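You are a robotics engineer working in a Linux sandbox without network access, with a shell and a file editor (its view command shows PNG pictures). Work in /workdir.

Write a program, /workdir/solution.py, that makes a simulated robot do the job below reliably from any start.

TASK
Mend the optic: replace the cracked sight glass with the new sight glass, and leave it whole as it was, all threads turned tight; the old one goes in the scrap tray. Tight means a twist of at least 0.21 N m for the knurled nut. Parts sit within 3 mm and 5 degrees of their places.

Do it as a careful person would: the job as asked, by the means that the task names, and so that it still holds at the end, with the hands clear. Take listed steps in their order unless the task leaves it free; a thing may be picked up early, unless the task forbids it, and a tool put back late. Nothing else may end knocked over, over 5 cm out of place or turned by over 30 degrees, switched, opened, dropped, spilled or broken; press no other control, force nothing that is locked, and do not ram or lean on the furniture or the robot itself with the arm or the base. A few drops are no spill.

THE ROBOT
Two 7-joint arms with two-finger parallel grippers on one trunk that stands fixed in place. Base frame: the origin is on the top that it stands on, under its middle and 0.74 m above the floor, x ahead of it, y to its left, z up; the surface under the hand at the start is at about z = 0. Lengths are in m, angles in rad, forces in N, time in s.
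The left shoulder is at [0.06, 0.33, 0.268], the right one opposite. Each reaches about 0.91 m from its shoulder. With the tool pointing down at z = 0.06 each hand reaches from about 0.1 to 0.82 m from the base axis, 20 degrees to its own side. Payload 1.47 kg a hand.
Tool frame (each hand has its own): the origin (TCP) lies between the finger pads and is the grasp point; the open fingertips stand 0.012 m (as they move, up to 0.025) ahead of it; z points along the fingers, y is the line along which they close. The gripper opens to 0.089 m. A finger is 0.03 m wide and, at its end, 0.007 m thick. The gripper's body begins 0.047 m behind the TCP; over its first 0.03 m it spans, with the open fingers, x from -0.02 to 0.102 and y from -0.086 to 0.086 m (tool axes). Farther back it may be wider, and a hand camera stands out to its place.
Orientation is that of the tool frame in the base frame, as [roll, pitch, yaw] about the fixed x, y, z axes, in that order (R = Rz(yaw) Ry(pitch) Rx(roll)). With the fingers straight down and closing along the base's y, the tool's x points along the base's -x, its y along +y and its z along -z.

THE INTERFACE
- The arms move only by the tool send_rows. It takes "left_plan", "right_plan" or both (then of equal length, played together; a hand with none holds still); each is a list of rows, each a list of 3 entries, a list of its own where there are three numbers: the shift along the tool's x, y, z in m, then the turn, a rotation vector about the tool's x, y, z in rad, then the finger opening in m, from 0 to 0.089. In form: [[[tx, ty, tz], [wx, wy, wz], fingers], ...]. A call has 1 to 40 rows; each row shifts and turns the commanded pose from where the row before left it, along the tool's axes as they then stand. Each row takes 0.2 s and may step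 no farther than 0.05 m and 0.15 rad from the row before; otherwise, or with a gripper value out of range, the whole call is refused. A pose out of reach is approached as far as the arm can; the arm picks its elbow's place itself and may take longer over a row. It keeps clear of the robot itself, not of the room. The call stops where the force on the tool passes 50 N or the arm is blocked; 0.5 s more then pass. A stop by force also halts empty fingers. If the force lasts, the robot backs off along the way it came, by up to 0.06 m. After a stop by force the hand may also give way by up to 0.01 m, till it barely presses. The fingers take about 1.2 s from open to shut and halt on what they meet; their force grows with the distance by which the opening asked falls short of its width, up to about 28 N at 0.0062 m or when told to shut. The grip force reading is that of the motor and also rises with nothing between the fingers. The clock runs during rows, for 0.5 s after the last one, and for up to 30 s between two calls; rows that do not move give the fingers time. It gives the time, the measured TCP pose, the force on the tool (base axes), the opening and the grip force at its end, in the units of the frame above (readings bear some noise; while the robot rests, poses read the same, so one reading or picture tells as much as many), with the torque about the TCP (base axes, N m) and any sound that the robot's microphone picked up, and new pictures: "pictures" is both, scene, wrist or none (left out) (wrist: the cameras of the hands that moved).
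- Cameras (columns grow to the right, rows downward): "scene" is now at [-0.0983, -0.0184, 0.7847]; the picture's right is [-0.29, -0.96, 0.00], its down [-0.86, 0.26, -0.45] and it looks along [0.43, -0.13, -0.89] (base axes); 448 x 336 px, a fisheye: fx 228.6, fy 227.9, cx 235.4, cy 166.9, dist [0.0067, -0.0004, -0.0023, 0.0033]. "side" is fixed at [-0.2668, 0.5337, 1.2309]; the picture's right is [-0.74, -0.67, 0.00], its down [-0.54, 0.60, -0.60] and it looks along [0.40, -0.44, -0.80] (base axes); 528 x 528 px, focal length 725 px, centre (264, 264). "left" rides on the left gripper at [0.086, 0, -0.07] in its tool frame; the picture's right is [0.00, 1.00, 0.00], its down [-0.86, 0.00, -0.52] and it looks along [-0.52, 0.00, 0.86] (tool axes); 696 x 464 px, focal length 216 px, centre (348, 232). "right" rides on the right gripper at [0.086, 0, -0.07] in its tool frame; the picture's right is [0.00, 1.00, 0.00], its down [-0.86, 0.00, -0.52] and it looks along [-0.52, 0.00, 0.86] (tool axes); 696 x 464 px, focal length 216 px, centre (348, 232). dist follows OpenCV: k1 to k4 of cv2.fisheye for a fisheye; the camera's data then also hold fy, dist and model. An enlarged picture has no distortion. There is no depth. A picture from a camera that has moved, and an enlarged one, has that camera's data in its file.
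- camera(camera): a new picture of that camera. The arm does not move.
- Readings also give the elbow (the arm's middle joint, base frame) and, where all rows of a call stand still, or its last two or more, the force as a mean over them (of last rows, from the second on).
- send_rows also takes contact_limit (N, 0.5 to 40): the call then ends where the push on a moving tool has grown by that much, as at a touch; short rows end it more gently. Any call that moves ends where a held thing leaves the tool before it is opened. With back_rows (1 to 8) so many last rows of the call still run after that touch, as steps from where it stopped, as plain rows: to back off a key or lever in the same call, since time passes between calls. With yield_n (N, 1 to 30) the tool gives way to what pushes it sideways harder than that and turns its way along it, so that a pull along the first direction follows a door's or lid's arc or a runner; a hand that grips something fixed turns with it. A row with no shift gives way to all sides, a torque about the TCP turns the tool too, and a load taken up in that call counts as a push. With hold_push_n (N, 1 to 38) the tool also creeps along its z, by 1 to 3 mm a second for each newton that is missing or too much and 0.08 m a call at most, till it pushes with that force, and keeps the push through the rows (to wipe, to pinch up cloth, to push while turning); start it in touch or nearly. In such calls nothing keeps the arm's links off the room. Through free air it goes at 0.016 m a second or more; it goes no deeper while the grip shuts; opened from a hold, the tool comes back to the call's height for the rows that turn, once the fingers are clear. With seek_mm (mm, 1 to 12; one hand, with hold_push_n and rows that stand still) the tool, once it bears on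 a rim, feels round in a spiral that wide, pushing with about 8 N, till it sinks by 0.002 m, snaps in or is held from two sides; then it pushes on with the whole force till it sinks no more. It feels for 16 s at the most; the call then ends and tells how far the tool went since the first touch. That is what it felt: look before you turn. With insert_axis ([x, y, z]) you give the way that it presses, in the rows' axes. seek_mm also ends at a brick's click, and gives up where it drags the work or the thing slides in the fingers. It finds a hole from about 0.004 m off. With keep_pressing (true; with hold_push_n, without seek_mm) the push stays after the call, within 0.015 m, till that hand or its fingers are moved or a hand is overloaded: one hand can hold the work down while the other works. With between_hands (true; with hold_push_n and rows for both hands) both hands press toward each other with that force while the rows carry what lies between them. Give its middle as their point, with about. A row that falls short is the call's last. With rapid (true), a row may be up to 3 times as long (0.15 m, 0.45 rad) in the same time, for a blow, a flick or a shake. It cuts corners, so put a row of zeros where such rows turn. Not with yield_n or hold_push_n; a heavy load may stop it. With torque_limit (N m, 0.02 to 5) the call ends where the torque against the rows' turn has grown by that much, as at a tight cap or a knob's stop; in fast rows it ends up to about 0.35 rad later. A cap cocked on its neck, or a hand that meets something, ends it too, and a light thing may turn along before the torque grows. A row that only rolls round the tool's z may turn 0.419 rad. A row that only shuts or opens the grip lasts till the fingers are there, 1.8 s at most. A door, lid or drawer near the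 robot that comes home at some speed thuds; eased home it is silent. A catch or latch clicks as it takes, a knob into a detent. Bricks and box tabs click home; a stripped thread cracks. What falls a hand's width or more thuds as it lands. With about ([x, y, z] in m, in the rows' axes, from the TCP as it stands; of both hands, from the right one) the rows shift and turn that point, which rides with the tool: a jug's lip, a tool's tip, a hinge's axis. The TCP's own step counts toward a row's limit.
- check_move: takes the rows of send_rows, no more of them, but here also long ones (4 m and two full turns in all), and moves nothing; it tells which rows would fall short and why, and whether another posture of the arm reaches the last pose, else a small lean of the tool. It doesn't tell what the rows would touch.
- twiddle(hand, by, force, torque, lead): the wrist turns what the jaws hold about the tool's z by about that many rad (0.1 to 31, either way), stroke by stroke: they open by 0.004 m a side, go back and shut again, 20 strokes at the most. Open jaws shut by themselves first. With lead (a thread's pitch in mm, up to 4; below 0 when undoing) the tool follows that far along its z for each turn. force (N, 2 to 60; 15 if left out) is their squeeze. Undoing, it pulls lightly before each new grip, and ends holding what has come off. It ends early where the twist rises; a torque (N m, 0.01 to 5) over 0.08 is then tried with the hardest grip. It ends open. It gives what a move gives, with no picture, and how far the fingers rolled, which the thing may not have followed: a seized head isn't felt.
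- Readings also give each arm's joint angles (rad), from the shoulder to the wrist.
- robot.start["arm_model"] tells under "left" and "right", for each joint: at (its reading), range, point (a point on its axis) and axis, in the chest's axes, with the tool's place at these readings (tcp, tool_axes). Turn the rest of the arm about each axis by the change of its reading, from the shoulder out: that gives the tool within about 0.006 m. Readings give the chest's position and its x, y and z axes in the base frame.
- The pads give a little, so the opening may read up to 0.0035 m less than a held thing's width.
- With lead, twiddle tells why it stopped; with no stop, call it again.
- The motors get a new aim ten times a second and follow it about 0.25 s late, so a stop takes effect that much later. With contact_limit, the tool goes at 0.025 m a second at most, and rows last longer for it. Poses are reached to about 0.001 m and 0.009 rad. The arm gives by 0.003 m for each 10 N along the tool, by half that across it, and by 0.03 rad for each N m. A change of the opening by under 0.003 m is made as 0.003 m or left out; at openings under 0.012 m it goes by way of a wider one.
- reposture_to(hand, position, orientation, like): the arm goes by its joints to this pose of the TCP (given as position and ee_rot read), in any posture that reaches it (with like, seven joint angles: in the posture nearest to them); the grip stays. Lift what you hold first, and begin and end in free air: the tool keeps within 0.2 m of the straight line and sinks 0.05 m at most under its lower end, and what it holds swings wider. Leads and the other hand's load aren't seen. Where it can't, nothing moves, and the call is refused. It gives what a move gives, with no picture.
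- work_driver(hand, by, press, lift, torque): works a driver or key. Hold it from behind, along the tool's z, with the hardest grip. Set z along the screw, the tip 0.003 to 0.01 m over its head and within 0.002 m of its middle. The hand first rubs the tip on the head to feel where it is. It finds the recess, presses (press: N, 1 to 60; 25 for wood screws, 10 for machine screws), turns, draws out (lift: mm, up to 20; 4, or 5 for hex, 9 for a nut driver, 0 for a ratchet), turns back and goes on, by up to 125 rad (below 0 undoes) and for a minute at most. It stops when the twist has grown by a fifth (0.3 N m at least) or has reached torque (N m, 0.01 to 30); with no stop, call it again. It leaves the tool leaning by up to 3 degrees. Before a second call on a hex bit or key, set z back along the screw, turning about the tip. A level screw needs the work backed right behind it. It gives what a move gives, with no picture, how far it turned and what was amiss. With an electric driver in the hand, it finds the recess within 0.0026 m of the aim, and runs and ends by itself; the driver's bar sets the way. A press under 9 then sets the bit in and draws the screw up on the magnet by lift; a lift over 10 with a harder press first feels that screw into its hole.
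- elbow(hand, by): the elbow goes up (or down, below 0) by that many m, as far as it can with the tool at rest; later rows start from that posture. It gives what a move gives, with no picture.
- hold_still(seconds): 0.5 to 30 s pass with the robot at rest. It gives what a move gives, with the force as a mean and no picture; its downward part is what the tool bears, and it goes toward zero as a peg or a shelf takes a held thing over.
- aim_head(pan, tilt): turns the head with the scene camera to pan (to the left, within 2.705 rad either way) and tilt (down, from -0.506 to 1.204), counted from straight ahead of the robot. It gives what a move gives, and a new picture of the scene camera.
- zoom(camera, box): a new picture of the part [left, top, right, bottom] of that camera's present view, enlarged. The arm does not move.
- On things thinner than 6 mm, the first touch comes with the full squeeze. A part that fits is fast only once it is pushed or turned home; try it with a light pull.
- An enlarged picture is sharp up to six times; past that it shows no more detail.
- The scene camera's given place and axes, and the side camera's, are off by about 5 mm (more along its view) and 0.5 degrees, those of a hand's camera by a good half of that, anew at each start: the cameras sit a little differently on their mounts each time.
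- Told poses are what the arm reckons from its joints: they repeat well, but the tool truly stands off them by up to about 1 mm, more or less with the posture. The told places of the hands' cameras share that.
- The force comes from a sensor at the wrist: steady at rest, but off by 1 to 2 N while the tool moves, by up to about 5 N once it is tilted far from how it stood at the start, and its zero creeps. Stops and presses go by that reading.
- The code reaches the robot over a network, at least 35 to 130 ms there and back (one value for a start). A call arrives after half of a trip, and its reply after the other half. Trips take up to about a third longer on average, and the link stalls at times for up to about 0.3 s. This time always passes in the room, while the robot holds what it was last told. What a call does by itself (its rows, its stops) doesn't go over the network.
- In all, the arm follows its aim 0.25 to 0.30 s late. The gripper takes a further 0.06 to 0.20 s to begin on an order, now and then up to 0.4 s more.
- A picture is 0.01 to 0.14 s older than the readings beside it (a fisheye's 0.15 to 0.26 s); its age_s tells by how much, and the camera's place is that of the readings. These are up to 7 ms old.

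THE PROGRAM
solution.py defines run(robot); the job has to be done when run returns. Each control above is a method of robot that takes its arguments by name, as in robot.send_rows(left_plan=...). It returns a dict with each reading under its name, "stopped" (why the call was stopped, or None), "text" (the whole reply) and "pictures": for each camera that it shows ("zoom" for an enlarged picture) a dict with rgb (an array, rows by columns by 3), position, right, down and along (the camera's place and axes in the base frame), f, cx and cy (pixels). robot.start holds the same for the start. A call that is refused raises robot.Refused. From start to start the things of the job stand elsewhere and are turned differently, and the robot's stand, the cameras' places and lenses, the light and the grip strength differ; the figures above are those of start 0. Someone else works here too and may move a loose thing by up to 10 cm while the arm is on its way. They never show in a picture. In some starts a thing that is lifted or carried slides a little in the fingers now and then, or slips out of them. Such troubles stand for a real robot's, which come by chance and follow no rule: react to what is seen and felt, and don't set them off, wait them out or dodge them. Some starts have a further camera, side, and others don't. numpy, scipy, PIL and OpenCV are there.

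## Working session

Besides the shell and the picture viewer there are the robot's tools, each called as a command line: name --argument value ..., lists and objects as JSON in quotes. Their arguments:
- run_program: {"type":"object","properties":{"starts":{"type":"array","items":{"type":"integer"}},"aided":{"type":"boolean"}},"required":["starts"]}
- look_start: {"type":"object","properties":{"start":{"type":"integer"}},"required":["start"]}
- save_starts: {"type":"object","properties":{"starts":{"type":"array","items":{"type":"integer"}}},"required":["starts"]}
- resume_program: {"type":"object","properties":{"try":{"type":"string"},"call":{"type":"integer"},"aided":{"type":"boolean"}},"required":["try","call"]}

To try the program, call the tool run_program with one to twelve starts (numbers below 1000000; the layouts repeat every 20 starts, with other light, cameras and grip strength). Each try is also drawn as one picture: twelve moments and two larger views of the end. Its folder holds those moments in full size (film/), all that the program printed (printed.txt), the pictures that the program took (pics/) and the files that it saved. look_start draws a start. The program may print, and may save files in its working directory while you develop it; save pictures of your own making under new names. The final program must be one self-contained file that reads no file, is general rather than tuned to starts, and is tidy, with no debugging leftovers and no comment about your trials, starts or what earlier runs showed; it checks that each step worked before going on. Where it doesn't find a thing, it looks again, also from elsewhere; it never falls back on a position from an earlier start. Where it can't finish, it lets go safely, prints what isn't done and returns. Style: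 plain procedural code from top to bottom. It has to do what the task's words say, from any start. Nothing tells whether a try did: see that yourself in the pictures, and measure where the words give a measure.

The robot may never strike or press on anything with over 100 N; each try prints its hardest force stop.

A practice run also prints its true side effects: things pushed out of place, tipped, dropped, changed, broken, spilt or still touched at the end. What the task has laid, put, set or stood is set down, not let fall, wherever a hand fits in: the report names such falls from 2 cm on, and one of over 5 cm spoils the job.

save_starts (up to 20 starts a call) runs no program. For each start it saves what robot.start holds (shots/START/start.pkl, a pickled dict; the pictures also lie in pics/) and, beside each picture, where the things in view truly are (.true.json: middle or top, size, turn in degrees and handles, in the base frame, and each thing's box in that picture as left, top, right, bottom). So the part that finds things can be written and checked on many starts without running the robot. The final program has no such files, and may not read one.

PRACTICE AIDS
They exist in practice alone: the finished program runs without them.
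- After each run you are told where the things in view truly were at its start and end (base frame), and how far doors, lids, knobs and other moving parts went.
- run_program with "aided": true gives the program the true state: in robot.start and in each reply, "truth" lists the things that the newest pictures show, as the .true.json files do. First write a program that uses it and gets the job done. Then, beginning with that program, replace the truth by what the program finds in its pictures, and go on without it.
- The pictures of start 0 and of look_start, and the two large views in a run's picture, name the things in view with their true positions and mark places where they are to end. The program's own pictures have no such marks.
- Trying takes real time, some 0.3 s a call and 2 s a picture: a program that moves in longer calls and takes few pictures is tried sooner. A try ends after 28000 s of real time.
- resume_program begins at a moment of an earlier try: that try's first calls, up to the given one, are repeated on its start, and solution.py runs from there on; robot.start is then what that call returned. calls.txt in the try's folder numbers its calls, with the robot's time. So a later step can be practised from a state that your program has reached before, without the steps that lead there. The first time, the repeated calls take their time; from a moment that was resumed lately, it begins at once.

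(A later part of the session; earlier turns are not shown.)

```bash
cd /workdir && ls && wc -l prog.py && sed -n 1,420p prog.py
```

```text
UNDO
__pycache__
dev.py
dims.py
grid.py
lg.sh
mont.py
off.py
pics
prog.py
prog_v1.py
prog_v2.py
runs
shots
sol_dev.py
solution.py
start0
sup.py
t1.py
t2.py
t3.py
t4.py
t5.py
t6.py
t7.py
t8.py
t_id.py
t_undo.py
v
vis.py
wrap.py
1059 prog.py
"""Replaces the optic's cracked sight glass, with the left arm and its hand camera.

Poses are 4 x 4 matrices in the base frame. A part's origin is the middle of its underside.
"""
from types import SimpleNamespace

import cv2
import numpy as np
from scipy.optimize import least_squares
from scipy.spatial import ConvexHull
from scipy.spatial.transform import Rotation


class Mishap(Exception):
    """A step did not work out."""


S = SimpleNamespace()  # the robot and all that is known so far; filled in by run()


# ---------------------------------------------------------------- geometry

def rot(vector):
    return Rotation.from_rotvec(vector).as_matrix()


def rotvec(axes):
    return Rotation.from_matrix(axes).as_rotvec()


def pose(position=(0, 0, 0), axes=np.eye(3)):
    return np.vstack([np.column_stack([axes, position]), [0, 0, 0, 1]])


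def upright(position, yaw=0.0):
    return pose(position, rot([0, 0, yaw]))


def hand_down(position, yaw=0.0, lean=0.0):
    """The tool with its fingers down; at yaw 0 the camera is on the robot's side, and a lean raises it."""
    return pose(position, rot([0, 0, yaw]) @ FLIP @ rot([0, lean, 0]))


def at_height(frame, z):
    return pose([*frame[:2, 3], z], frame[:3, :3])


def raised(frame, by):
    return at_height(frame, frame[2, 3] + by)


def apply(frame, points):
    return points @ frame[:3, :3].T + frame[:3, 3]


def heading(axes):
    """The turn about the vertical, counted within the span that the wrist allows."""
    _, _, z, w = Rotation.from_matrix(axes).as_quat()
    return (2 * np.arctan2(z, w) + 1.3) % (2 * np.pi) - 1.3


def lean_of(tool):
    """How far the tool leans about the line along which its fingers close."""
    return np.arcsin(tool[2, 0])


def righting_lean(grip):
    """The lean of the tool at which a part, so gripped, is upright."""
    return np.arctan2(grip[0, 2], -grip[2, 2])


def between(start, goal, step, turn):
    """Tool poses from start to goal, at most step m and turn rad apart."""
    yaws = [heading(frame[:3, :3] @ FLIP) for frame in (start, goal)]
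    leans = [rotvec(frame[:3, :3] @ FLIP @ rot([0, 0, -yaw])) for frame, yaw in zip((start, goal), yaws)]
    shift = goal[:3, 3] - start[:3, 3]
    angle = abs(yaws[1] - yaws[0]) + np.linalg.norm(leans[1] - leans[0])
    count = int(max(np.linalg.norm(shift) / step, angle / turn)) + 1
    return [pose(start[:3, 3] + t * shift,
                 rot((1 - t) * leans[0] + t * leans[1]) @ rot([0, 0, (1 - t) * yaws[0] + t * yaws[1]]) @ FLIP)
            for t in np.linspace(0, 1, count + 1)]


def ring(radius, z, count=48):
    angles = np.arange(count) * 2 * np.pi / count
    return np.stack([radius * np.cos(angles), radius * np.sin(angles), np.full(count, z)], 1)


def drum(radius, low, high, count=16):
    return np.vstack([ring(radius, low, count), ring(radius, high, count)])


def box(xs, ys, zs):
    return np.array([[x, y, z] for x in xs for y in ys for z in zs], float)


def block(*spans):
    """Points that fill a box."""
    return box(*(np.linspace(low, high, int((high - low) / 0.015) + 2) for low, high in spans))


# ---------------------------------------------------------------- the things and the hand

def mark(points, colour, kind, contrast, side=(0, 0, 0), least=-1.0):
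    """An outline on a part; it shows where the way to the camera has at least that share of the side."""
    return SimpleNamespace(points=points, colour=colour, kind=kind, contrast=contrast, side=side, least=least)


# width: across the fingers; squeeze: by how much they are told to shut beyond it; grip: the TCP's height over
# the underside; seat: the underside's height on the optic; entry: its height just before it engages;
# tilts: those at which it can lie; proof: the share of its marks that a picture has to show.
UP = np.array([0.0, 0.0, 1.0])
GLASS = SimpleNamespace(
    width=0.0414, height=0.038, squeeze=0.012, grip=0.036, seat=0.076, entry=0.092, tilts=(0, 1.57), proof=0.36,
    shape=drum(0.0207, 0, 0.038),
    marks=[mark(ring(0.0207, 0.0341), "blue", "line", 0.012),
           mark(ring(0.0207, 0.0036), "blue", "line", 0.012),
           mark(ring(0.0206, 0.038), "light", "any", 0.008, UP, -0.2),
           mark(ring(0.0172, 0.038), "light", "any", 0.008, UP, 0.2),
           mark(ring(0.0206, 0), "light", "any", 0.008, -UP, -0.2),
           mark(ring(0.0172, 0), "light", "any", 0.008, -UP, 0.2)])
NUT = SimpleNamespace(
    width=0.030, height=0.040, squeeze=0.012, grip=0.027, seat=0.141, entry=0.156, tilts=(0, 1.68, 3.14), proof=0.55,
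    shape=np.vstack([drum(0.015, 0, 0.012), ring(0.0095, 0.040, 16)]),
    marks=[mark(np.vstack([ring(0.00945, 0.040), drum(0.0114, 0.0137, 0.0232, 48)]), "tan", "edge", 0.05, UP, -0.6),
           mark(ring(0.00615, 0.040), "light", "any", 0.03, UP, 0.2),
           mark(ring(0.0095, 0.040), "light", "any", 0.02, UP, 0.2),
           mark(drum(0.015, 0, 0.012, 48), "light", "any", 0.02, -UP, -0.4),
           mark(ring(0.003, 0), "dark", "edge", 0.03, -UP, 0.2)])
HEAD = SimpleNamespace(
    width=0.042, height=0.018, squeeze=0.012, grip=0.0265, seat=0.123, entry=0.156, tilts=(0, -1.57), proof=0.45,
    shape=box((-0.021, 0.021), (-0.021, 0.021), (0, 0.018)),
    marks=[mark(box((-0.0208, 0.0208), (-0.0208, 0.0208), (0.0003, 0.0178)), "dark", "edge", 0.04),
           mark(box([-0.021], (-0.0142, 0.0142), (0.0024, 0.0148)), "light", "edge", 0.06, (-1, 0, 0), 0.2),
           mark(ring(0.0033, 0.018), "light", "any", 0.02, UP, 0.3),
           mark(ring(0.0033, 0), "light", "any", 0.02, -UP, 0.3)])
SEAL = SimpleNamespace(
    width=0.049, height=0.014, squeeze=0.004, grip=0.0255, seat=0.109, entry=0.152, tilts=(0, 1.57, 3.14), proof=0.45,
    shape=drum(0.0245, 0, 0.014),
    marks=[mark(drum(0.0245, 0.0002, 0.014, 48), "orange", "edge", 0.06),
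           mark(ring(0.0245, 0.014), "light", "any", 0.02, UP, 0.1),
           mark(ring(0.0033, 0.014), "dark", "edge", 0.03, UP, 0.3),
           mark(ring(0.0245, 0), "light", "any", 0.02, -UP, 0.1),
           mark(ring(0.0208, 0), "light", "any", 0.02, -UP, 0.1),
           mark(ring(0.0033, 0.005), "dark", "edge", 0.03, -UP, 0.4)])
PARTS = {"nut": NUT, "head": HEAD, "seal": SEAL, "old glass": GLASS, "new glass": GLASS}
LABEL_SIDE = box([-0.021], np.linspace(-0.017, 0.017, 60), np.linspace(0.001, 0.016, 26))
ROD_TOP = 0.152
THREAD_LENGTH = 0.006
PITCH = 0.001
STROKE = (-0.7, 2.9)  # the span of the hand's yaw on the nut; a wider one swings the elbow too far
TRAY_FLOOR = 0.004

SOLIDS = {  # convex pieces that the hand keeps clear of
    "optic": [box((-0.06, 0.06), (-0.062, 0.062), (0, 0.01)), box((-0.01, 0.01), (-0.048, 0.048), (0, 0.04)),
              box((0, 0.058), (-0.018, 0.018), (0, 0.072)), drum(0.026, 0, 0.09), drum(0.004, 0, ROD_TOP)],
    "leaflet": [np.vstack([box((0, 0.2), (-0.212, 0.212), [0]), box([0.135], (-0.212, 0.212), [0.267])])],
    "tray": [box((-0.067, 0.067), (-0.057, 0.057), (0, TRAY_FLOOR)),
             *(box((side * 0.056, side * 0.067), (-0.057, 0.057), (0, 0.031)) for side in (-1, 1)),
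             *(box((-0.067, 0.067), (side * 0.046, side * 0.057), (0, 0.031)) for side in (-1, 1))],
    "robot": [drum(0.08, 0, 0.25) + (0.06, 0.33, 0), drum(0.08, 0, 0.25) + (0.06, -0.33, 0),
              box((-0.1, 0.04), (-0.06, 0.06), (0, 0.1))],
    **{name: [part.shape] for name, part in PARTS.items()},
}

FLIP = np.diag([-1.0, 1.0, -1.0])
SHOULDER = np.array([0.06, 0.33])
HAND = np.vstack([block((-0.035, 0.035), (-0.055, 0.055), (-0.15, -0.047)), drum(0.06, -0.24, -0.17),
                  block((-0.057, -0.035), (-0.04, 0.04), (-0.118, -0.08)),
                  block((0.035, 0.113), (-0.018, 0.018), (-0.1, -0.065))])
YAWS = np.arange(-2, 12) * np.pi / 8
LEANS = (0, 0.3, -0.3, 0.55, -0.55)
LEAN_SPAN = (-0.6, 1.05)  # leaning farther, the hand would meet the table
LOOKOUTS = [(0.27, 0.10), (0.29, -0.15), (0.30, 0.28), (0.38, 0.05), (0.24, -0.02)]
LOOKOUT_HEIGHT = 0.40
CELL = 0.001
TABLE = np.stack(np.meshgrid(np.arange(0.02, 0.62, CELL), np.arange(-0.5, 0.6, CELL), indexing="ij"), -1)


def hand_points(width):
    """The gripper and what it holds, in the tool frame."""
    side = np.vstack([block((-0.016, 0.016), (width / 2, width / 2 + 0.015), (-0.025, 0.02)),
                      block((-0.016, 0.016), (width / 2, width / 2 + 0.046), (-0.085, -0.022))])
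    held = [apply(S.grip, SOLIDS[S.held][0])] if S.held else []
    return np.vstack([HAND, side, side * (1, -1, 1), *held])


def solids(skip=()):
    return [apply(frame, solid) for name, frame in S.where.items()
            if name not in skip and name != S.held for solid in SOLIDS[name]]


def clearances(tools, width, skip=()):
    """The gap between the hand and the things round it, for each of these tool poses."""
    hulls = [ConvexHull(solid).equations for solid in solids(skip)]
    points = hand_points(width)
    return np.array([min((apply(tool, points) @ hull[:, :3].T + hull[:, 3]).max(1).min() for hull in hulls)
                     for tool in tools])


# ---------------------------------------------------------------- pictures

def camera_of(pic):
    return pose(pic["position"], np.array([pic["right"], pic["down"], pic["along"]]).T)


def project(pic, points, lens=None):
    """Pixels of base-frame points; lens is the shift and turn by which the camera sits off its told pose."""
    lens = S.lens if lens is None else lens
    camera = camera_of(pic) @ pose(lens[:3], rot(lens[3:]))
    rays = (points - camera[:3, 3]) @ camera[:3, :3]
    return rays[..., :2] / np.maximum(rays[..., 2:], 1e-3) * pic["f"] + (pic["cx"] - 0.5, pic["cy"] - 0.5)


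def channel(pic, colour):
    """How light, dark, tan, orange, red or blue each pixel is, against the grey of the table."""
    if colour not in pic:
        r, g, b = cv2.split(cv2.GaussianBlur((pic["rgb"] / S.white).astype(np.float32), (0, 0), 1.0))
        total = r + g + b + 40
        rg, gb, light = (r - g) / total, (g - b) / total, np.log(total) / 6
        pic.update(light=light, dark=-light, tan=gb + np.minimum(rg, 0.3 - 1.5 * rg) / 2,
                   orange=np.minimum(rg, 4 * gb), red=rg - 2 * np.abs(gb), blue=(b - (r + g) / 2) / total)
    return pic[colour]


def note_camera(pic):
    """Averages where the camera rides on the tool, and takes the tool's pose from it, as that is steadier."""
    S.mounts.append(np.linalg.inv(tool_of(S.reading)) @ camera_of(pic))
    mean = np.mean(S.mounts, 0)
    S.mount = pose(mean[:3, 3], rot(rotvec(mean[:3, :3])))
    S.tool = camera_of(pic) @ np.linalg.inv(S.mount)
    return pic


def zoom(*corners):
    return note_camera(S.robot.zoom(camera="left", box=[float(v) for v in corners])["pictures"]["zoom"])


def overview():
    return note_camera(S.robot.camera(camera="left")["pictures"]["left"])


def close_up(point, radius):
    """An enlarged picture of what lies within radius of a point."""
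    full = S.robot.start["pictures"]["left"]
    size = np.array(full["rgb"].shape[1::-1])
    ray = apply(np.linalg.inv(S.tool @ S.mount), point)
    depth = max(ray[2], 0.05)
    half = np.clip(full["f"] * radius / depth, size[1] / 12, size[1] / 2) * size / size[1]
    middle = np.clip(ray[:2] / depth * full["f"] + (full["cx"], full["cy"]), half, size - half)
    return zoom(*(middle - half), *(middle + half))


def tiles():
    """Enlarged pictures of the table ahead of the fingers."""
    return [zoom(left, top, left + 232, top + 155) for top in (0, 115) for left in (136, 328)]


# ---------------------------------------------------------------- rough search, on maps of the table

def on_plane(pic, image, z):
    """An image laid out over TABLE, as if all it shows lay at height z."""
    pixels = project(pic, np.dstack([TABLE, np.full(TABLE.shape[:2], z)])).astype(np.float32)
    return cv2.remap(image.astype(np.float32), pixels, None, cv2.INTER_LINEAR)


def open_view(pic, skip):
    """The pixels that neither the fingers nor known things cover."""
    mask = np.ones(pic["rgb"].shape[:2], np.uint8)
    mask[max(0, int(pic["cy"] + 0.16 * pic["f"])):] = 0
    for solid in solids(skip):
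        pixels = np.clip(project(pic, solid), -20000, 20000).astype(np.int32)
        cv2.fillConvexPoly(mask, cv2.convexHull(pixels), 0)
    return cv2.erode(mask, np.ones((5, 5)))


def patches(pic, mask, colour, level, z, size):
    """For each place, how much of the colour there is round it, within about that size."""
    image = channel(pic, colour)
    if colour == "dark":
        image = image - np.median(image)
    return cv2.GaussianBlur(on_plane(pic, np.clip(image / level, 0, 1) * mask, z), (0, 0), 0.35 * size / CELL)


def circles(pic, mask, colour, level, z, radii):
    """For each place, how well the edges round it run along circles of these radii."""
    gx, gy = np.gradient(cv2.GaussianBlur(on_plane(pic, channel(pic, colour), z), (0, 0), 0.7))
    weight = (cv2.erode(on_plane(pic, mask, z), np.ones((5, 5))) > 0.99) / (gx * gx + gy * gy + level ** 2)
    x, y = np.mgrid[-25:26, -25:26] * CELL + 1e-9
    band = sum(np.exp(-0.5 * ((np.hypot(x, y) - radius) / CELL) ** 2) for radius in radii)
    band /= band.sum() * (x * x + y * y)
    return (cv2.filter2D((gx * gx - gy * gy) * weight, -1, band * (x * x - y * y))
            + cv2.filter2D(2 * gx * gy * weight, -1, band * 2 * x * y))


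def likeness(pic, name, fallen):
    """For each place on the table, how much it looks as if the part were there."""
    mask = open_view(pic, [name, "tray", "optic"] if fallen and PARTS[name] is not GLASS else [name, "tray"])
    if name == "nut":
        return patches(pic, mask, "tan", 0.1, 0.02, 0.022)
    if name == "head":
        return patches(pic, mask, "dark", 0.15, 0.012, 0.046)
    if name == "seal":
        return patches(pic, mask, "orange", 0.15, 0.010, 0.05)
    chart = (circles(pic, mask, "light", 0.003, 0.038, (0.017, 0.0205))
             + sum(circles(pic, mask, "blue", 0.004, height, [0.0205]) for height in (0.004, 0.034)))
    return np.maximum(chart, 4 * patches(pic, mask, "blue", 0.08, 0.03, 0.05)) if fallen else chart


def peaks(chart, least, count=3):
    """The best places of a chart, best first."""
    places = []
    while len(places) < count and chart.max() > least:
        places.append(TABLE[np.unravel_index(chart.argmax(), chart.shape)])
        chart = chart * (np.linalg.norm(TABLE - places[-1], axis=2) > 0.025)
    return places


def spot_leaflet(pic):
    """The leaflet's front edge is the longest step from the table up to something lighter."""
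    light = on_plane(pic, channel(pic, "light"), 0)
    seen = on_plane(pic, open_view(pic, S.where), 0) > 0.99
    step = np.clip(np.roll(light, -5, 0) - np.roll(light, 5, 0), 0, 0.03) / 0.03 * np.roll(seen, 5, 0)
    best = (0.5, None)
    for yaw in np.radians(np.arange(-30, 30.1, 1.0)):
        line = np.zeros((421, 421), np.float32)
        end = 210 * np.array([np.cos(yaw), -np.sin(yaw)])
        cv2.line(line, *(tuple(int(v) for v in np.rint(210 + sign * end)) for sign in (-1, 1)), 1.0, 5)
        chart = cv2.filter2D(step.astype(np.float32), -1, line / line.sum(), borderType=cv2.BORDER_CONSTANT)
        if chart.max() > best[0]:
            best = (chart.max(), upright([*peaks(chart, 0, 1)[0], 0], yaw))
    return best[1]


def spot_tray(pic):
    """The tray is the red patch of its size."""
    red = on_plane(pic, channel(pic, "red") * open_view(pic, ["tray", *PARTS]), 0.02) > 0.07
    for outline in cv2.findContours(red.astype(np.uint8), cv2.RETR_EXTERNAL, cv2.CHAIN_APPROX_SIMPLE)[0]:
        (column, row), (first, second), angle = cv2.minAreaRect(outline)
        if 0.095 < min(first, second) * CELL and 0.12 < max(first, second) * CELL < 0.175:
            yaw = np.radians(90 - angle if first > second else -angle)
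            return upright([*TABLE[int(row), int(column)], 0], yaw)
    return None


# ---------------------------------------------------------------- exact poses, from outlines

def trace(pixels, count=72):
    """Even samples along the hull of some pixels: as weights of those pixels, with outward normals."""
    hull = cv2.convexHull(pixels.astype(np.float32), returnPoints=False)[:, 0]
    after = np.roll(hull, -1)
    sides = pixels[after] - pixels[hull]
    lengths = np.linalg.norm(sides, axis=1) + 1e-9
    ends = np.cumsum(lengths)
    at = (np.arange(count) + 0.5) / count * ends[-1]
    side = np.searchsorted(ends, at)
    rest = (ends[side] - at) / lengths[side]
    mix = np.zeros((count, len(pixels)))
    mix[np.arange(count), hull[side]] = rest
    mix[np.arange(count), after[side]] += 1 - rest
    return mix, sides[side, ::-1] * (1, -1) / lengths[side, None]


def strength(pic, mark, pixels, normals):
    """How strongly a mark's edge or line shows at these pixels; 1 is plain to see."""
    def sample(offset):
        at = (pixels + offset * normals).astype(np.float32)
        return cv2.remap(channel(pic, mark.colour), at, None, cv2.INTER_LINEAR, borderValue=np.nan)

    value = sample(0) - np.maximum(sample(-5), sample(5)) if mark.kind == "line" else sample(-1.5) - sample(1.5)
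    return np.nan_to_num(np.abs(value) if mark.kind == "any" else value) / mark.contrast


def shows(pic, mark, frame):
    way = apply(np.linalg.inv(frame), np.array(pic["position"])) - mark.points.mean(0)
    return way @ mark.side > mark.least * np.linalg.norm(way)


def best_shift(pic, outlines, reach):
    """The shift in pixels, up to reach, at which all outlines together match the picture best."""
    steps = np.arange(-(reach // 2), reach // 2 + 1) * 2
    shifts = box(steps, steps, [0])[:, :2]
    score = sum(np.tanh(strength(pic, mark, pixels + shifts[:, None], normals) / 2).mean(1)
                for mark, _, pixels, normals in outlines)
    return shifts[score.argmax()]


def nearest_edges(pic, mark, pixels, normals, reach):
    """The nearest strong edge along each normal, and how far it can be trusted."""
    offsets = np.linspace(-reach, reach, 4 * reach + 1)
    value = strength(pic, mark, pixels[:, None] + offsets[:, None] * normals[:, None], normals[:, None])
    best = np.argmax((value * np.exp(-0.5 * (offsets / reach) ** 2))[:, 1:-1], 1) + 1
    before, peak, after = (value[np.arange(len(best)), best + d] for d in (-1, 0, 1))
    shift = offsets[best] + 0.25 * np.clip((before - after) / np.minimum(before - 2 * peak + after, -1e-9), -1, 1)
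    return pixels + shift[:, None] * normals, np.clip(peak - 0.3, 0, 1)


def fit(pics, name, start, spread, slack, axes=np.eye(3), lens_spread=(0,) * 6):
    """Fits a part's marks to pictures, from a start that is off by up to slack.

    spread tells how far the part may shift and turn along the axes. Gives the part's pose, the share
    of each mark in view that the pictures bear out, and the camera's correction.
    """
    spread = np.r_[spread, lens_spread]
    free = spread > 0
    middle = middle_of(name, start)
    marks = [mark for mark in PARTS[name].marks if shows(pics[0], mark, start)]

    def unpack(x):
        change = np.zeros(12)
        change[free] = x * spread[free]
        turn = rot(axes @ change[3:6])
        return pose(middle + axes @ change[:3] - turn @ middle, turn) @ start, S.lens + change[6:]

    def outlines_in(pic, frame, lens):
        for mark in marks:
            mix, normals = trace(project(pic, apply(frame, mark.points), lens))
            yield mark, mix @ mark.points, project(pic, apply(frame, mix @ mark.points), lens), normals

    def misses(x):
```

```bash
cd /workdir && sed -n 420,1100p prog.py
```

```text
    def misses(x):
        frame, lens = unpack(x)
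        return np.array([np.sum((project(pic, apply(frame, points), lens) - edges) * normals, 1)
                         for pic, points, normals, edges, _ in matches])

    def cost(x):
        scaled = misses(x) / max(0.7, reach / 5)
        soft = scaled if reach == 10 else np.sign(scaled) * np.sqrt(np.log1p(scaled ** 2))
        return np.r_[(trust * soft).ravel(), x]

    x = np.zeros(free.sum())
    for reach in (10, 8, 5, 3, 3):
        matches = []
        for pic in pics:
            outlines, shift = list(outlines_in(pic, *unpack(x))), 0
            if reach == 10:
                shift = best_shift(pic, outlines, min(160, int(slack * pic["f"] / np.linalg.norm(middle - pic["position"]))))
            matches += [(pic, points, normals, *nearest_edges(pic, mark, pixels + shift, normals, reach))
                        for mark, points, pixels, normals in outlines]
        trust = np.array([match[4] for match in matches])
        x = least_squares(cost, x, max_nfev=12).x
    support = np.mean((np.abs(misses(x)) < 2) & (trust > 0.4), 1).reshape(len(pics), -1).mean(0)
    frame, lens = unpack(x)
    return frame, support, lens


# ---------------------------------------------------------------- moving

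def tool_of(reply):
    return pose(reply["left_position"], Rotation.from_euler("xyz", reply["left_ee_rot"]).as_matrix())


def take_reading(reply):
    S.reading, S.tool = reply, tool_of(reply)


def rows_along(tools):
    steps = [np.linalg.inv(a) @ b for a, b in zip(tools, tools[1:])]
    return [[step[:3, 3].tolist(), rotvec(step[:3, :3]).tolist(), S.opening] for step in steps]


def play(rows, **limits):
    """Plays rows and tells whether they were stopped."""
    for first in range(0, len(rows), 40):
        take_reading(S.robot.send_rows(left_plan=rows[first:first + 40], **limits))
        if S.held and S.reading["left_gripper_width"] < max(S.opening + 0.001, PARTS[S.held].width - 0.006):
            name, S.held = S.held, None
            raise Mishap(f"the {name} slipped out of the fingers")
        if S.reading["stopped"]:
            return True
    return False


def still(count=1):
    return [[[0, 0, 0], [0, 0, 0], S.opening]] * count


def set_fingers(opening):
    S.opening = float(opening)
    play(still())


def move(*goals):
    """Moves through free air, straight from goal to goal."""
    tools = [S.tool]
    for goal in goals:
        tools += between(tools[-1], goal, 0.035, 0.14)[1:]
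    play(rows_along(tools) + still())
    if np.linalg.norm(S.tool[:3, 3] - goals[-1][:3, 3]) > 0.006:
        raise Mishap("the arm did not get where it was sent")


def feel(by, limit, step=0.004):
    """Goes straight up or down and tells whether it met something."""
    return play(rows_along(between(S.tool, raised(S.tool, by), step, 0.14)), contact_limit=limit)


def route(goal):
    """Up, across at the lowest clear height, and down."""
    for height in np.arange(max(S.tool[2, 3], goal[2, 3]), 0.5, 0.015):
        corners = [at_height(S.tool, height), at_height(goal, height)]
        if clearances(between(*corners, 0.02, 0.2), max(S.opening, 0.04)).min() > 0.012:
            return corners + [goal]
    raise Mishap("there is no clear way")


def raise_elbow():
    """Lifts the elbow if it has sagged to one side, so that the forearm stays high over the table."""
    reach, elbow = S.tool[:2, 3] - SHOULDER, S.reading["left_elbow"][:2] - SHOULDER
    if abs(reach[0] * elbow[1] - reach[1] * elbow[0]) > 0.08 * np.linalg.norm(reach):
        take_reading(S.robot.elbow(hand="left", by=0.3))


def travel(goal):
    for corner in route(goal):
        if not np.allclose(S.tool, corner, atol=0.002):
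            move(corner)
        raise_elbow()


def reachable(goal):
    tools = [S.tool]
    for corner in route(goal):
        tools += between(tools[-1], corner, 0.2, 1.0)[1:]
    return "every row is in reach" in S.robot.check_move(left_plan=rows_along(tools))["text"]


def best_of(tools, width, skip, costs=0):
    """Of several tool poses, one in reach that leaves the hand room; rather a cheap one, near yaw 0."""
    gaps = clearances(tools, width, skip)
    costs = costs + 0.001 * np.abs([heading(tool[:3, :3] @ FLIP) for tool in tools]) - np.minimum(gaps, 0.015)
    for k in np.argsort(costs.round(4), kind="stable"):
        if gaps[k] > 0.002 and reachable(tools[k]):
            return tools[k]
    raise Mishap("the hand has no room there")


def take_up_stations():
    """Swings the right arm away to the back and brings the left one into its working posture."""
    for hand, position, yaw, like in (("right", [0.15, -0.75, 0.45], -2.3, [-1.25, 0, 0, 1.7, 0, 1.5, -2.1]),
                                      ("right", [-0.26, -0.62, 0.45], -3.35, [-2.3, 0, 0, 1.7, 0, 1.5, -2.1]),
                                      ("left", [0.33, 0.15, 0.42], 0.0, [0.7, -0.5, -0.1, 1.95, 0, 1.65, -2.5])):
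        rise = 0.43 - S.reading[hand + "_position"][2]
        if rise > 0:
            S.robot.send_rows(**{hand + "_plan": [[[0, 0, -rise / 5], [0, 0, 0], S.opening]] * 5})
        angles = Rotation.from_matrix(hand_down(position, yaw)[:3, :3]).as_euler("xyz").tolist()
        take_reading(S.robot.reposture_to(hand=hand, position=position, orientation=angles, like=like))


# ---------------------------------------------------------------- finding things

def middle_of(name, frame):
    return apply(frame, np.array([0, 0, PARTS[name].height / 2]))


def stands(frame):
    return frame[2, 2] > 0.995


def settle(pic, name, guess, askew=False):
    """Fits a part near a guess; one that all but stands upright, or on the table, is taken to do so."""
    if askew or not stands(guess):
        guess, support, _ = fit([pic], name, guess, (0.005, 0.005, 0.002, 0.1, 0.1, 0.3), 0.012)
        if not stands(guess):
            return guess, support
    aloft = guess[2, 3] > 0.003
    guess = upright(guess[:3, 3] * (1, 1, aloft), heading(guess[:3, :3]))
    return fit([pic], name, guess, (0.005, 0.005, 0.005 * aloft, 0, 0, 0.1 * (name == "head")), 0.012)[:2]


def resting(name, place, axes):
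    """A part, so turned, with its middle over a place and its lowest point on it."""
    foot = np.r_[middle_of(name, pose(axes=axes))[:2], (PARTS[name].shape @ axes[2]).min()]
    return pose(place - foot, axes)


def identify(name, place, tilts, askew=True):
    """The pose of a part that rests near a place at about one of these tilts, or None."""
    pic = close_up(place + UP * PARTS[name].height / 2, 0.05)
    guesses = [resting(name, place, rot([0, 0, yaw]) @ rot([0, tilt, 0])) for tilt in tilts
               for yaw in np.arange(12 if name == "head" or 1 < abs(tilt) < 2 else 1) * np.pi / 6]
    frame, support = max((settle(pic, name, guess, askew) for guess in guesses), key=lambda result: sum(result[1] - 0.4))
    return frame if support.mean() > PARTS[name].proof else None


def label_in(pic, frame):
    """The shades on the head's label side, scaled so that a product of two tells how alike they are."""
    pixels = project(pic, apply(frame, LABEL_SIDE)).astype(np.float32)
    shades = cv2.remap(channel(pic, "light"), pixels[None], None, cv2.INTER_LINEAR)[0]
    return (shades - shades.mean()) / (np.linalg.norm(shades - shades.mean()) + 1e-9)


def read_label():
    """Looks at the head from side to side till its label tells which way round it is."""
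    frame = S.where["head"]
    twins = [frame @ pose(UP * HEAD.height * flip, rot(UP * quarter * np.pi / 2) @ rot([flip * np.pi, 0, 0]))
             for flip in (0, 1) for quarter in range(4)]
    for yaw in YAWS[::4] + 0.3:
        view = grasp("head", yaw, 0)
        view = at_height(view @ pose((0.04, 0, 0)), 0.2)
        if clearances([view], S.opening)[0] > 0.01 and reachable(view):
            travel(view)
            pic = close_up(middle_of("head", frame), 0.04)
            seen = [settle(pic, "head", twin)[0] for twin in twins if shows(pic, HEAD.marks[1], twin)]
            matches = [label_in(pic, twin) @ S.label for twin in seen]
            if max(matches, default=0) > 0.5:
                S.where["head"] = seen[np.argmax(matches)]
                return


def search(name, near, tilts=(0,), askew=False):
    """Looks for a part on the table, from one lookout after another."""
    nearness = np.exp(-np.sum((TABLE - near) ** 2, 2) / 0.5)
    for lookout in sorted(LOOKOUTS, key=lambda lookout: np.linalg.norm(lookout - near)):
        travel(hand_down([*lookout, LOOKOUT_HEIGHT]))
        chart = np.max([likeness(pic, name, len(tilts) > 1) for pic in tiles()], 0)
        for place in peaks(chart * nearness, 0.2):
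            frame = identify(name, np.r_[place, 0], tilts, askew)
            if frame is not None:
                return frame
    raise Mishap(f"the {name} is nowhere to be seen")


def find(name):
    """Finds a part that is not where it was thought to be: on the rod, or else on the table, however it lies."""
    travel(hand_down([*S.where["optic"][:2, 3], 0.22]))
    frame = identify(name, np.r_[S.home[name][:2, 3], PARTS[name].seat + 0.004], [0])
    S.where[name] = frame if frame is not None else search(name, S.where[name][:2, 3], PARTS[name].tilts, True)
    if name == "head":
        read_label()


def spot_optic(pic):
    """The optic is the cork over a blue plate."""
    mask = open_view(pic, [])
    chart = patches(pic, mask, "blue", 0.1, 0.008, 0.1) * patches(pic, mask, "tan", 0.1, 0.168, 0.025)
    for place in peaks(chart, 0.15):
        guess = upright([*place, NUT.seat])
        frame, support, _ = fit([close_up(middle_of("nut", guess), 0.045)], "nut", guess, (0.005,) * 3 + (0,) * 3, 0.02)
        if support.min() > 0.4:
            return upright([*place, 0])
    return None


def survey():
    """Finds the leaflet, the tray and, roughly, the optic."""
    for lookout in LOOKOUTS:
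        move(at_height(S.tool, LOOKOUT_HEIGHT), hand_down([*lookout, LOOKOUT_HEIGHT]))
        raise_elbow()
        pic = overview()
        if S.white is None:
            S.white = np.median(pic["rgb"][40:240, 100:-100].reshape(-1, 3), 0) / 128
        for name, spot in (("leaflet", spot_leaflet), ("tray", spot_tray), ("optic", spot_optic)):
            frame = spot(pic) if name not in S.where else None
            if frame is not None:
                S.where[name] = frame
        if {"leaflet", "tray", "optic"} <= set(S.where):
            return
    raise Mishap("the optic, the tray or the leaflet is nowhere to be seen")


def calibrate():
    """Looks at the cork from several sides; that gives the optic's axis and how the camera truly sits."""
    nut = at_height(S.where["optic"], NUT.seat)
    pics = []
    for offset, height, yaw in (((0.03, 0.04), 0.28, 0), ((-0.02, -0.04), 0.28, 0), ((0, 0), 0.28, 1.5),
                                ((0, 0), 0.28, 3), ((0, 0), 0.175, 3), ((0, 0), 0.175, 1.5), ((0, 0), 0.175, 0)):
        move(hand_down([*(nut[:2, 3] + offset), height], yaw))
        raise_elbow()
        pics.append(close_up(middle_of("nut", nut), 0.04))
    for slack in (0.018, 0.012, 0.006):
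        nut, support, S.lens = fit(pics, "nut", nut, (0.005, 0.005, 0, 0, 0, 0), slack,
                                   lens_spread=(0.004,) * 3 + (0.006,) * 3)
    if support.mean() < 0.6:
        raise Mishap("the views of the cork do not agree")
    S.where["optic"] = at_height(nut, 0)
    for name in ("nut", "head", "seal", "old glass"):
        S.where[name] = S.home[name] = at_height(nut, PARTS[name].seat)


# ---------------------------------------------------------------- taking and placing parts

def wide_open(name):
    return PARTS[name].width + 0.02


def on_optic(name):
    offset = S.where[name][:3, 3] - S.where["optic"][:3, 3]
    return np.linalg.norm(offset[:2]) < 0.01 and offset[2] > 0.05


def finger_reach(tool, way):
    """How far from a surface that faces this way the TCP stays when the fingertips just clear it."""
    return 0.015 * abs(tool[:3, 0] @ way) - 0.025 * tool[:3, 2] @ way + 0.002


def grasp(name, yaw, lean):
    """The tool round a part. On a fallen one, the fingers also clear the side that it is to be set down on."""
    frame, part = S.where[name], PARTS[name]
    lying = abs(frame[2, 2]) < 0.9
    if lying or name == "head":
        (x, y), step = (frame[:2, 2], np.pi) if lying else (frame[:2, 0], np.pi / 2)
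        yaw += (np.arctan2(y, x) - yaw + step / 2) % step - step / 2
    tool, points = hand_down(middle_of(name, frame), yaw, lean), apply(frame, part.shape)
    way = hand_down((0, 0, 0), yaw)[:3, 0]
    if frame[2, 2] >= 0.9:
        tool[:3, 3] -= 0.01 * np.sin(lean) * way
    else:
        way *= np.sign(way @ frame[:3, 2]) if lying else 1
        tool[:3, 3] += ((points @ way).min() + finger_reach(tool, way) - tool[:3, 3] @ way) * way
    return at_height(tool, max(0, points[:, 2].min()) + finger_reach(tool, UP) + part.grip - 0.027)


def best_grasp(name):
    """A grasp with room for the hand; on a fallen part, rather one in which the wrist can turn it upright."""
    snaps = name == "head" or abs(S.where[name][2, 2]) < 0.9
    tools = [grasp(name, yaw, lean) for lean in ([0] if on_optic(name) else LEANS)
             for yaw in (YAWS[::4] + 0.3 if snaps else YAWS)]
    leans = np.array([righting_lean(np.linalg.inv(tool) @ S.where[name]) for tool in tools])
    costs = 0.07 * np.abs([lean_of(tool) for tool in tools]) + 0.14 * np.abs(leans - np.clip(leans, *LEAN_SPAN))
    return best_of(tools, wide_open(name), PARTS if on_optic(name) else [name], costs)


def centred_on(name):
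    """The grasp nearest to how the tool stands now."""
    return grasp(name, heading(S.tool[:3, :3] @ FLIP), min(LEANS, key=lambda lean: abs(lean - lean_of(S.tool))))


def look_again(name):
    pic = close_up(middle_of(name, S.where[name]), 0.045)
    frame, support = settle(pic, name, S.where[name])
    if support.mean() < PARTS[name].proof:
        raise Mishap(f"the {name} is not where it was")
    S.where[name] = frame
    return pic


def reach_for(name):
    """Brings the open fingers round a part, once two looks from above agree on where it stands."""
    set_fingers(wide_open(name))
    tool = best_grasp(name)
    hover = max(tool[2, 3] + 0.05, ROD_TOP + 0.035 if on_optic(name) else 0)
    travel(at_height(tool, hover))
    look_again(name)
    move(at_height(centred_on(name), hover))
    before = S.where[name]
    look_again(name)
    if np.linalg.norm((S.where[name] - before)[:2, 3]) > 0.004:
        raise Mishap(f"the {name} is being moved")
    if feel(tool[2, 3] - S.tool[2, 3], 5):
        raise Mishap(f"the fingers met something on their way round the {name}")
    look_again(name)
    move(centred_on(name))


def close_on(name):
    part = PARTS[name]
    set_fingers(part.width - part.squeeze)
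    if abs(S.reading["left_gripper_width"] - part.width) > 0.004:
        raise Mishap(f"the fingers did not close on the {name}")


def hold(name):
    S.held, S.grip = name, np.linalg.inv(S.tool) @ S.where[name]


def lift_off():
    """Draws the held part straight up, off the rod or the table."""
    height = ROD_TOP + 0.015 if on_optic(S.held) else S.where[S.held][2, 3] + 0.015
    if feel(height - (S.tool @ S.grip)[2, 3], 15):
        raise Mishap(f"the {S.held} does not come free")


def pick(name):
    reach_for(name)
    if name not in S.handled and on_optic(name):
        S.home[name] = S.where[name]
    S.handled.add(name)
    if name == "nut" and on_optic(name):
        unscrew_nut()
    else:
        close_on(name)
    hold(name)
    lift_off()


def look_in_hand():
    """Measures how the held part sits between the fingers."""
    name = S.held
    pic = close_up(middle_of(name, S.tool @ S.grip), 0.04)
    squash = min(1, (S.reading["left_gripper_width"] + 0.0003) / SEAL.width) if name == "seal" else 1
    hand = S.tool @ np.diag([1, squash, 1, 1])
    spread = (0.004, 0.001, 0.004, 0, 0.1, 0.01 if name == "head" else 0)
    frame, support, _ = fit([pic], name, hand @ S.grip, spread, 0.008, S.tool[:3, :3])
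    if support.mean() > PARTS[name].proof:
        S.grip = np.linalg.inv(hand) @ frame


def tool_for(goal):
    """The tool pose that puts the held part at a goal."""
    return goal @ np.linalg.inv(S.grip)


def bring(goal):
    """Moves the held part to a goal close by, and corrects by sight."""
    move(tool_for(goal))
    for _ in range(5):
        look_in_hand()
        error = np.linalg.inv(S.tool) @ tool_for(goal)
        shift, turn = error[:3, 3], rotvec(error[:3, :3])
        if np.linalg.norm(shift[:2]) < 0.0005 and abs(shift[2]) < 0.0015 and np.linalg.norm(turn) < 0.015:
            break
        share = 1 if np.linalg.norm(shift) > 0.002 else 0.6
        move(S.tool @ pose(share * shift, rot(share * turn)))


def best_goal(places, skip):
    """The held part on one of these places, as upright as can be, and turned so that the hand has room."""
    lean, tools = np.clip(righting_lean(S.grip), *LEAN_SPAN), []
    for yaw in YAWS:
        frame = hand_down((0, 0, 0), yaw, lean) @ S.grip
        foot = np.r_[middle_of(S.held, frame)[:2], apply(frame, PARTS[S.held].shape)[:, 2].min()]
        tools += [hand_down(place - foot, yaw, lean) for place in places]
    return best_of(tools, wide_open(S.held), skip) @ S.grip


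def let_go():
    name, S.held = S.held, None
    S.where[name] = S.tool @ S.grip
    set_fingers(wide_open(name))
    return name


def set_down(goal):
    """Stands the held part on the table or in the tray, by touch."""
    travel(tool_for(raised(goal, 0.04)))
    look_in_hand()
    move(tool_for(raised(goal, 0.035)))
    if feel(-0.03, 4) or not feel(-0.01, 3, 0.0015):
        raise Mishap(f"the {S.held} did not come to stand where it should")
    name = let_go()
    S.where[name] = at_height(S.where[name], goal[2, 3])
    move(raised(S.tool, 0.05))


def free_spots(name):
    """Places near the optic where a part can wait, with room round it and away from the arm's own foot."""
    hulls = [ConvexHull(solid[:, :2]).equations for solid in solids([name])]
    spots = box(np.arange(0.08, 0.45, 0.01), np.arange(-0.3, 0.34, 0.01), [0])
    gaps = np.min([(spots[:, :2] @ hull[:, :2].T + hull[:, 2]).max(1) for hull in hulls], 0)
    reach = np.linalg.norm(spots[:, :2] - SHOULDER, axis=1)
    cost = (np.linalg.norm(spots - S.where["optic"][:3, 3], axis=1)
            + 6 * np.maximum(0.06 - gaps, 0) + 3 * np.maximum(0.28 - reach, 0))
    usable = (gaps > 0.04) & (reach > 0.21) & (apply(np.linalg.inv(S.where["leaflet"]), spots)[:, 0] < 0.06)
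    spots = spots[usable][np.argsort(cost[usable])]
    while len(spots):
        tool = hand_down(spots[0] + (0, 0, PARTS[name].grip))
        if clearances([tool], wide_open(name), [name])[0] > 0.015 and reachable(tool):
            yield spots[0]
            spots = spots[np.linalg.norm(spots - spots[0], axis=1) > 0.06]
        else:
            spots = spots[1:]


def put_aside():
    for spot in free_spots(S.held):
        try:
            goal = best_goal([spot], [])
        except Mishap:
            continue
        return set_down(goal)
    raise Mishap(f"there is no room for the {S.held} on the table")


def tray_goal():
    places = apply(S.where["tray"], box((0, -0.02, 0.02), (0, -0.01, 0.01), [TRAY_FLOOR]))
    return best_goal(places, ["tray"])


def look_at_tray():
    tray = spot_tray(overview())
    if tray is None:
        del S.where["tray"]
        survey()
    else:
        S.where["tray"] = tray


def put_in_tray():
    travel(at_height(tool_for(tray_goal()), 0.2))
    look_at_tray()
    set_down(tray_goal())
    travel(at_height(S.tool, 0.2))
    look_at_tray()
    look_again("old glass")
    if np.any(np.abs(apply(np.linalg.inv(S.where["tray"]), S.where["old glass"][:3, 3])[:2]) > (0.05, 0.04)):
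        raise Mishap("the old glass is not in the tray")


def lower_onto_optic(short=0.0):
    """Threads the held part over the rod and lowers it till it rests that far short of its seat."""
    name = S.held
    goal = raised(S.home[name], short)
    depth = goal[2, 3]
    if name != "head":
        goal = best_goal([goal[:3, 3]], PARTS.keys() | {"optic"})
    travel(tool_for(at_height(goal, ROD_TOP + 0.015)))
    look_in_hand()
    bring(at_height(goal, PARTS[name].entry))
    for _ in range(3):
        feel(depth - 0.003 - (S.tool @ S.grip)[2, 3], 5, 0.002)
        if (S.tool @ S.grip)[2, 3] < depth + 0.002:
            return
        play(still(2), hold_push_n=5, seek_mm=3)
        if (S.tool @ S.grip)[2, 3] < depth + 0.002:
            return
    raise Mishap(f"the {name} does not go down to its seat")


def check_seat(name):
    """Compares a part on the optic with how it sat at first."""
    look_again(name)
    change = np.linalg.inv(S.home[name]) @ S.where[name]
    turn = abs(rotvec(change[:3, :3])[2]) if name == "head" else 0
    if abs(change[2, 3]) > 0.0018 or np.linalg.norm(change[:2, 3]) > 0.003 or turn > 0.05:
        raise Mishap(f"the {name} does not sit as it should")
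    move(at_height(S.tool, ROD_TOP + 0.06))


def put_back():
    lower_onto_optic()
    check_seat(let_go())


# ---------------------------------------------------------------- the nut

def roll(angle, pace, lead=PITCH, **limits):
    """Turns the tool about its own axis, following the thread; above 0 tightens."""
    count = int(abs(angle) / pace) + 1
    return play([[[0, 0, angle / count * lead / (2 * np.pi)], [0, 0, angle / count], S.opening]] * count, **limits)


def roll_room(way):
    """How far the wrist can still turn, tightening (1) or undoing (-1)."""
    joint, yaw = S.reading["left_joint angles"][6], heading(S.tool[:3, :3] @ FLIP)
    low, high = S.robot.start["arm_model"]["left"]["range"][6]
    return max(0.0, min(joint - low - 0.15, yaw - STROKE[0]) if way > 0 else min(high - joint - 0.15, STROKE[1] - yaw))


def new_grip(way):
    """Lets go of the nut, winds the wrist back and grips it again."""
    set_fingers(0.042)
    roll(-way * roll_room(-way), 0.41, lead=0)
    play(still())
    look_again("nut")
    move(centred_on("nut"))
    S.idle = S.reading
    close_on("nut")


def turn_nut(angle, pace, **limits):
    """Turns the gripped nut and tells whether the twist stopped it."""
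    start = S.tool
    stopped = roll(angle, pace, **limits)
    turned = heading(S.tool[:3, :3] @ FLIP) - heading(start[:3, :3] @ FLIP)
    S.where["nut"] = raised(S.where["nut"], turned * PITCH / (2 * np.pi))
    return stopped


def nut_follows():
    """Pulls lightly at the gripped nut and tells whether it comes; if not, the hand goes back."""
    pull = rows_along([S.tool, raised(S.tool, 0.003)])
    play(pull + still(2))
    if S.reading["left_contact_force"][2] > S.idle["left_contact_force"][2] - 2.5:
        S.where["nut"] = raised(S.where["nut"], 0.003)
        return True
    play(rows_along([S.tool, raised(S.tool, -0.003)]) + still())
    return False


def unscrew_nut():
    for _ in range(20):
        new_grip(-1)
        turn_nut(-roll_room(-1), 0.41)
        if nut_follows():
            return
    raise Mishap("the nut does not come off")


def tighten_nut(twist):
    """Turns the seated nut on in small steps and tells whether it took that twist."""
    twists = [0]
    for _ in range(min(30, int(roll_room(1) / 0.035))):
        turn_nut(0.035, 0.05)
        twists.append(S.reading["left_ft_torque"][2] - S.idle["left_ft_torque"][2])
        if np.mean(twists[-2:]) >= twist:
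            return True
    return False


def screw_on_nut():
    """Sets the nut on its thread, runs it down stroke by stroke and tightens it."""
    lower_onto_optic(THREAD_LENGTH)
    look_again(let_go())
    if S.where["nut"][2, 3] < S.home["nut"][2, 3] + THREAD_LENGTH / 2:
        raise Mishap("the nut has missed its thread")
    twists = [0.32, 0.3, 0.27, 0.25]  # N m; tight is 0.21, and a weak grip may slip before the first of these
    for _ in range(24):
        new_grip(1)
        if turn_nut(roll_room(1), 0.2, torque_limit=0.1):
            if tighten_nut(twists.pop(0) if len(twists) > 1 else twists[0]):
                set_fingers(wide_open("nut"))
                return check_seat("nut")
    raise Mishap("the nut does not come tight")


# ---------------------------------------------------------------- the job

def withdraw(name):
    """Lifts the hand clear of everything, with what it holds."""
    if not S.held:
        set_fingers(wide_open(name))
    feel(max(0.0, 0.21 - S.tool[2, 3]), 15)


def transfer(name, place):
    """Picks a part up and hands it to place(); after a mishap it finds the part again and starts anew."""
    for attempt in range(5):
        try:
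            if attempt:
                withdraw(name)
                if not S.held:
                    find(name)
            if not S.held:
                pick(name)
            if abs(lean_of(tool_for(upright((0, 0, 0))))) > 0.2 and place != put_aside:
                put_aside()
                pick(name)
            return place()
        except Mishap as mishap:
            print(f"Setback: {mishap}.")
    raise Mishap(f"the {name} could not be moved")


def run(robot):
    S.robot, S.white, S.lens, S.mounts = robot, None, np.zeros(6), []
    S.where, S.home, S.handled, S.held, S.grip, S.opening = {"robot": pose()}, {}, set(), None, None, 0.089
    take_reading(robot.start)
    take_up_stations()
    survey()
    calibrate()
    S.where["new glass"] = search("new glass", S.where["optic"][:2, 3])
    for name in ("nut", "head", "seal"):
        transfer(name, put_aside)
    transfer("old glass", put_in_tray)
    S.home["new glass"] = S.home["old glass"]
    for name in ("new glass", "seal", "head"):
        transfer(name, put_back)
    transfer("nut", screw_on_nut)
    move(raised(S.tool, 0.12))
```

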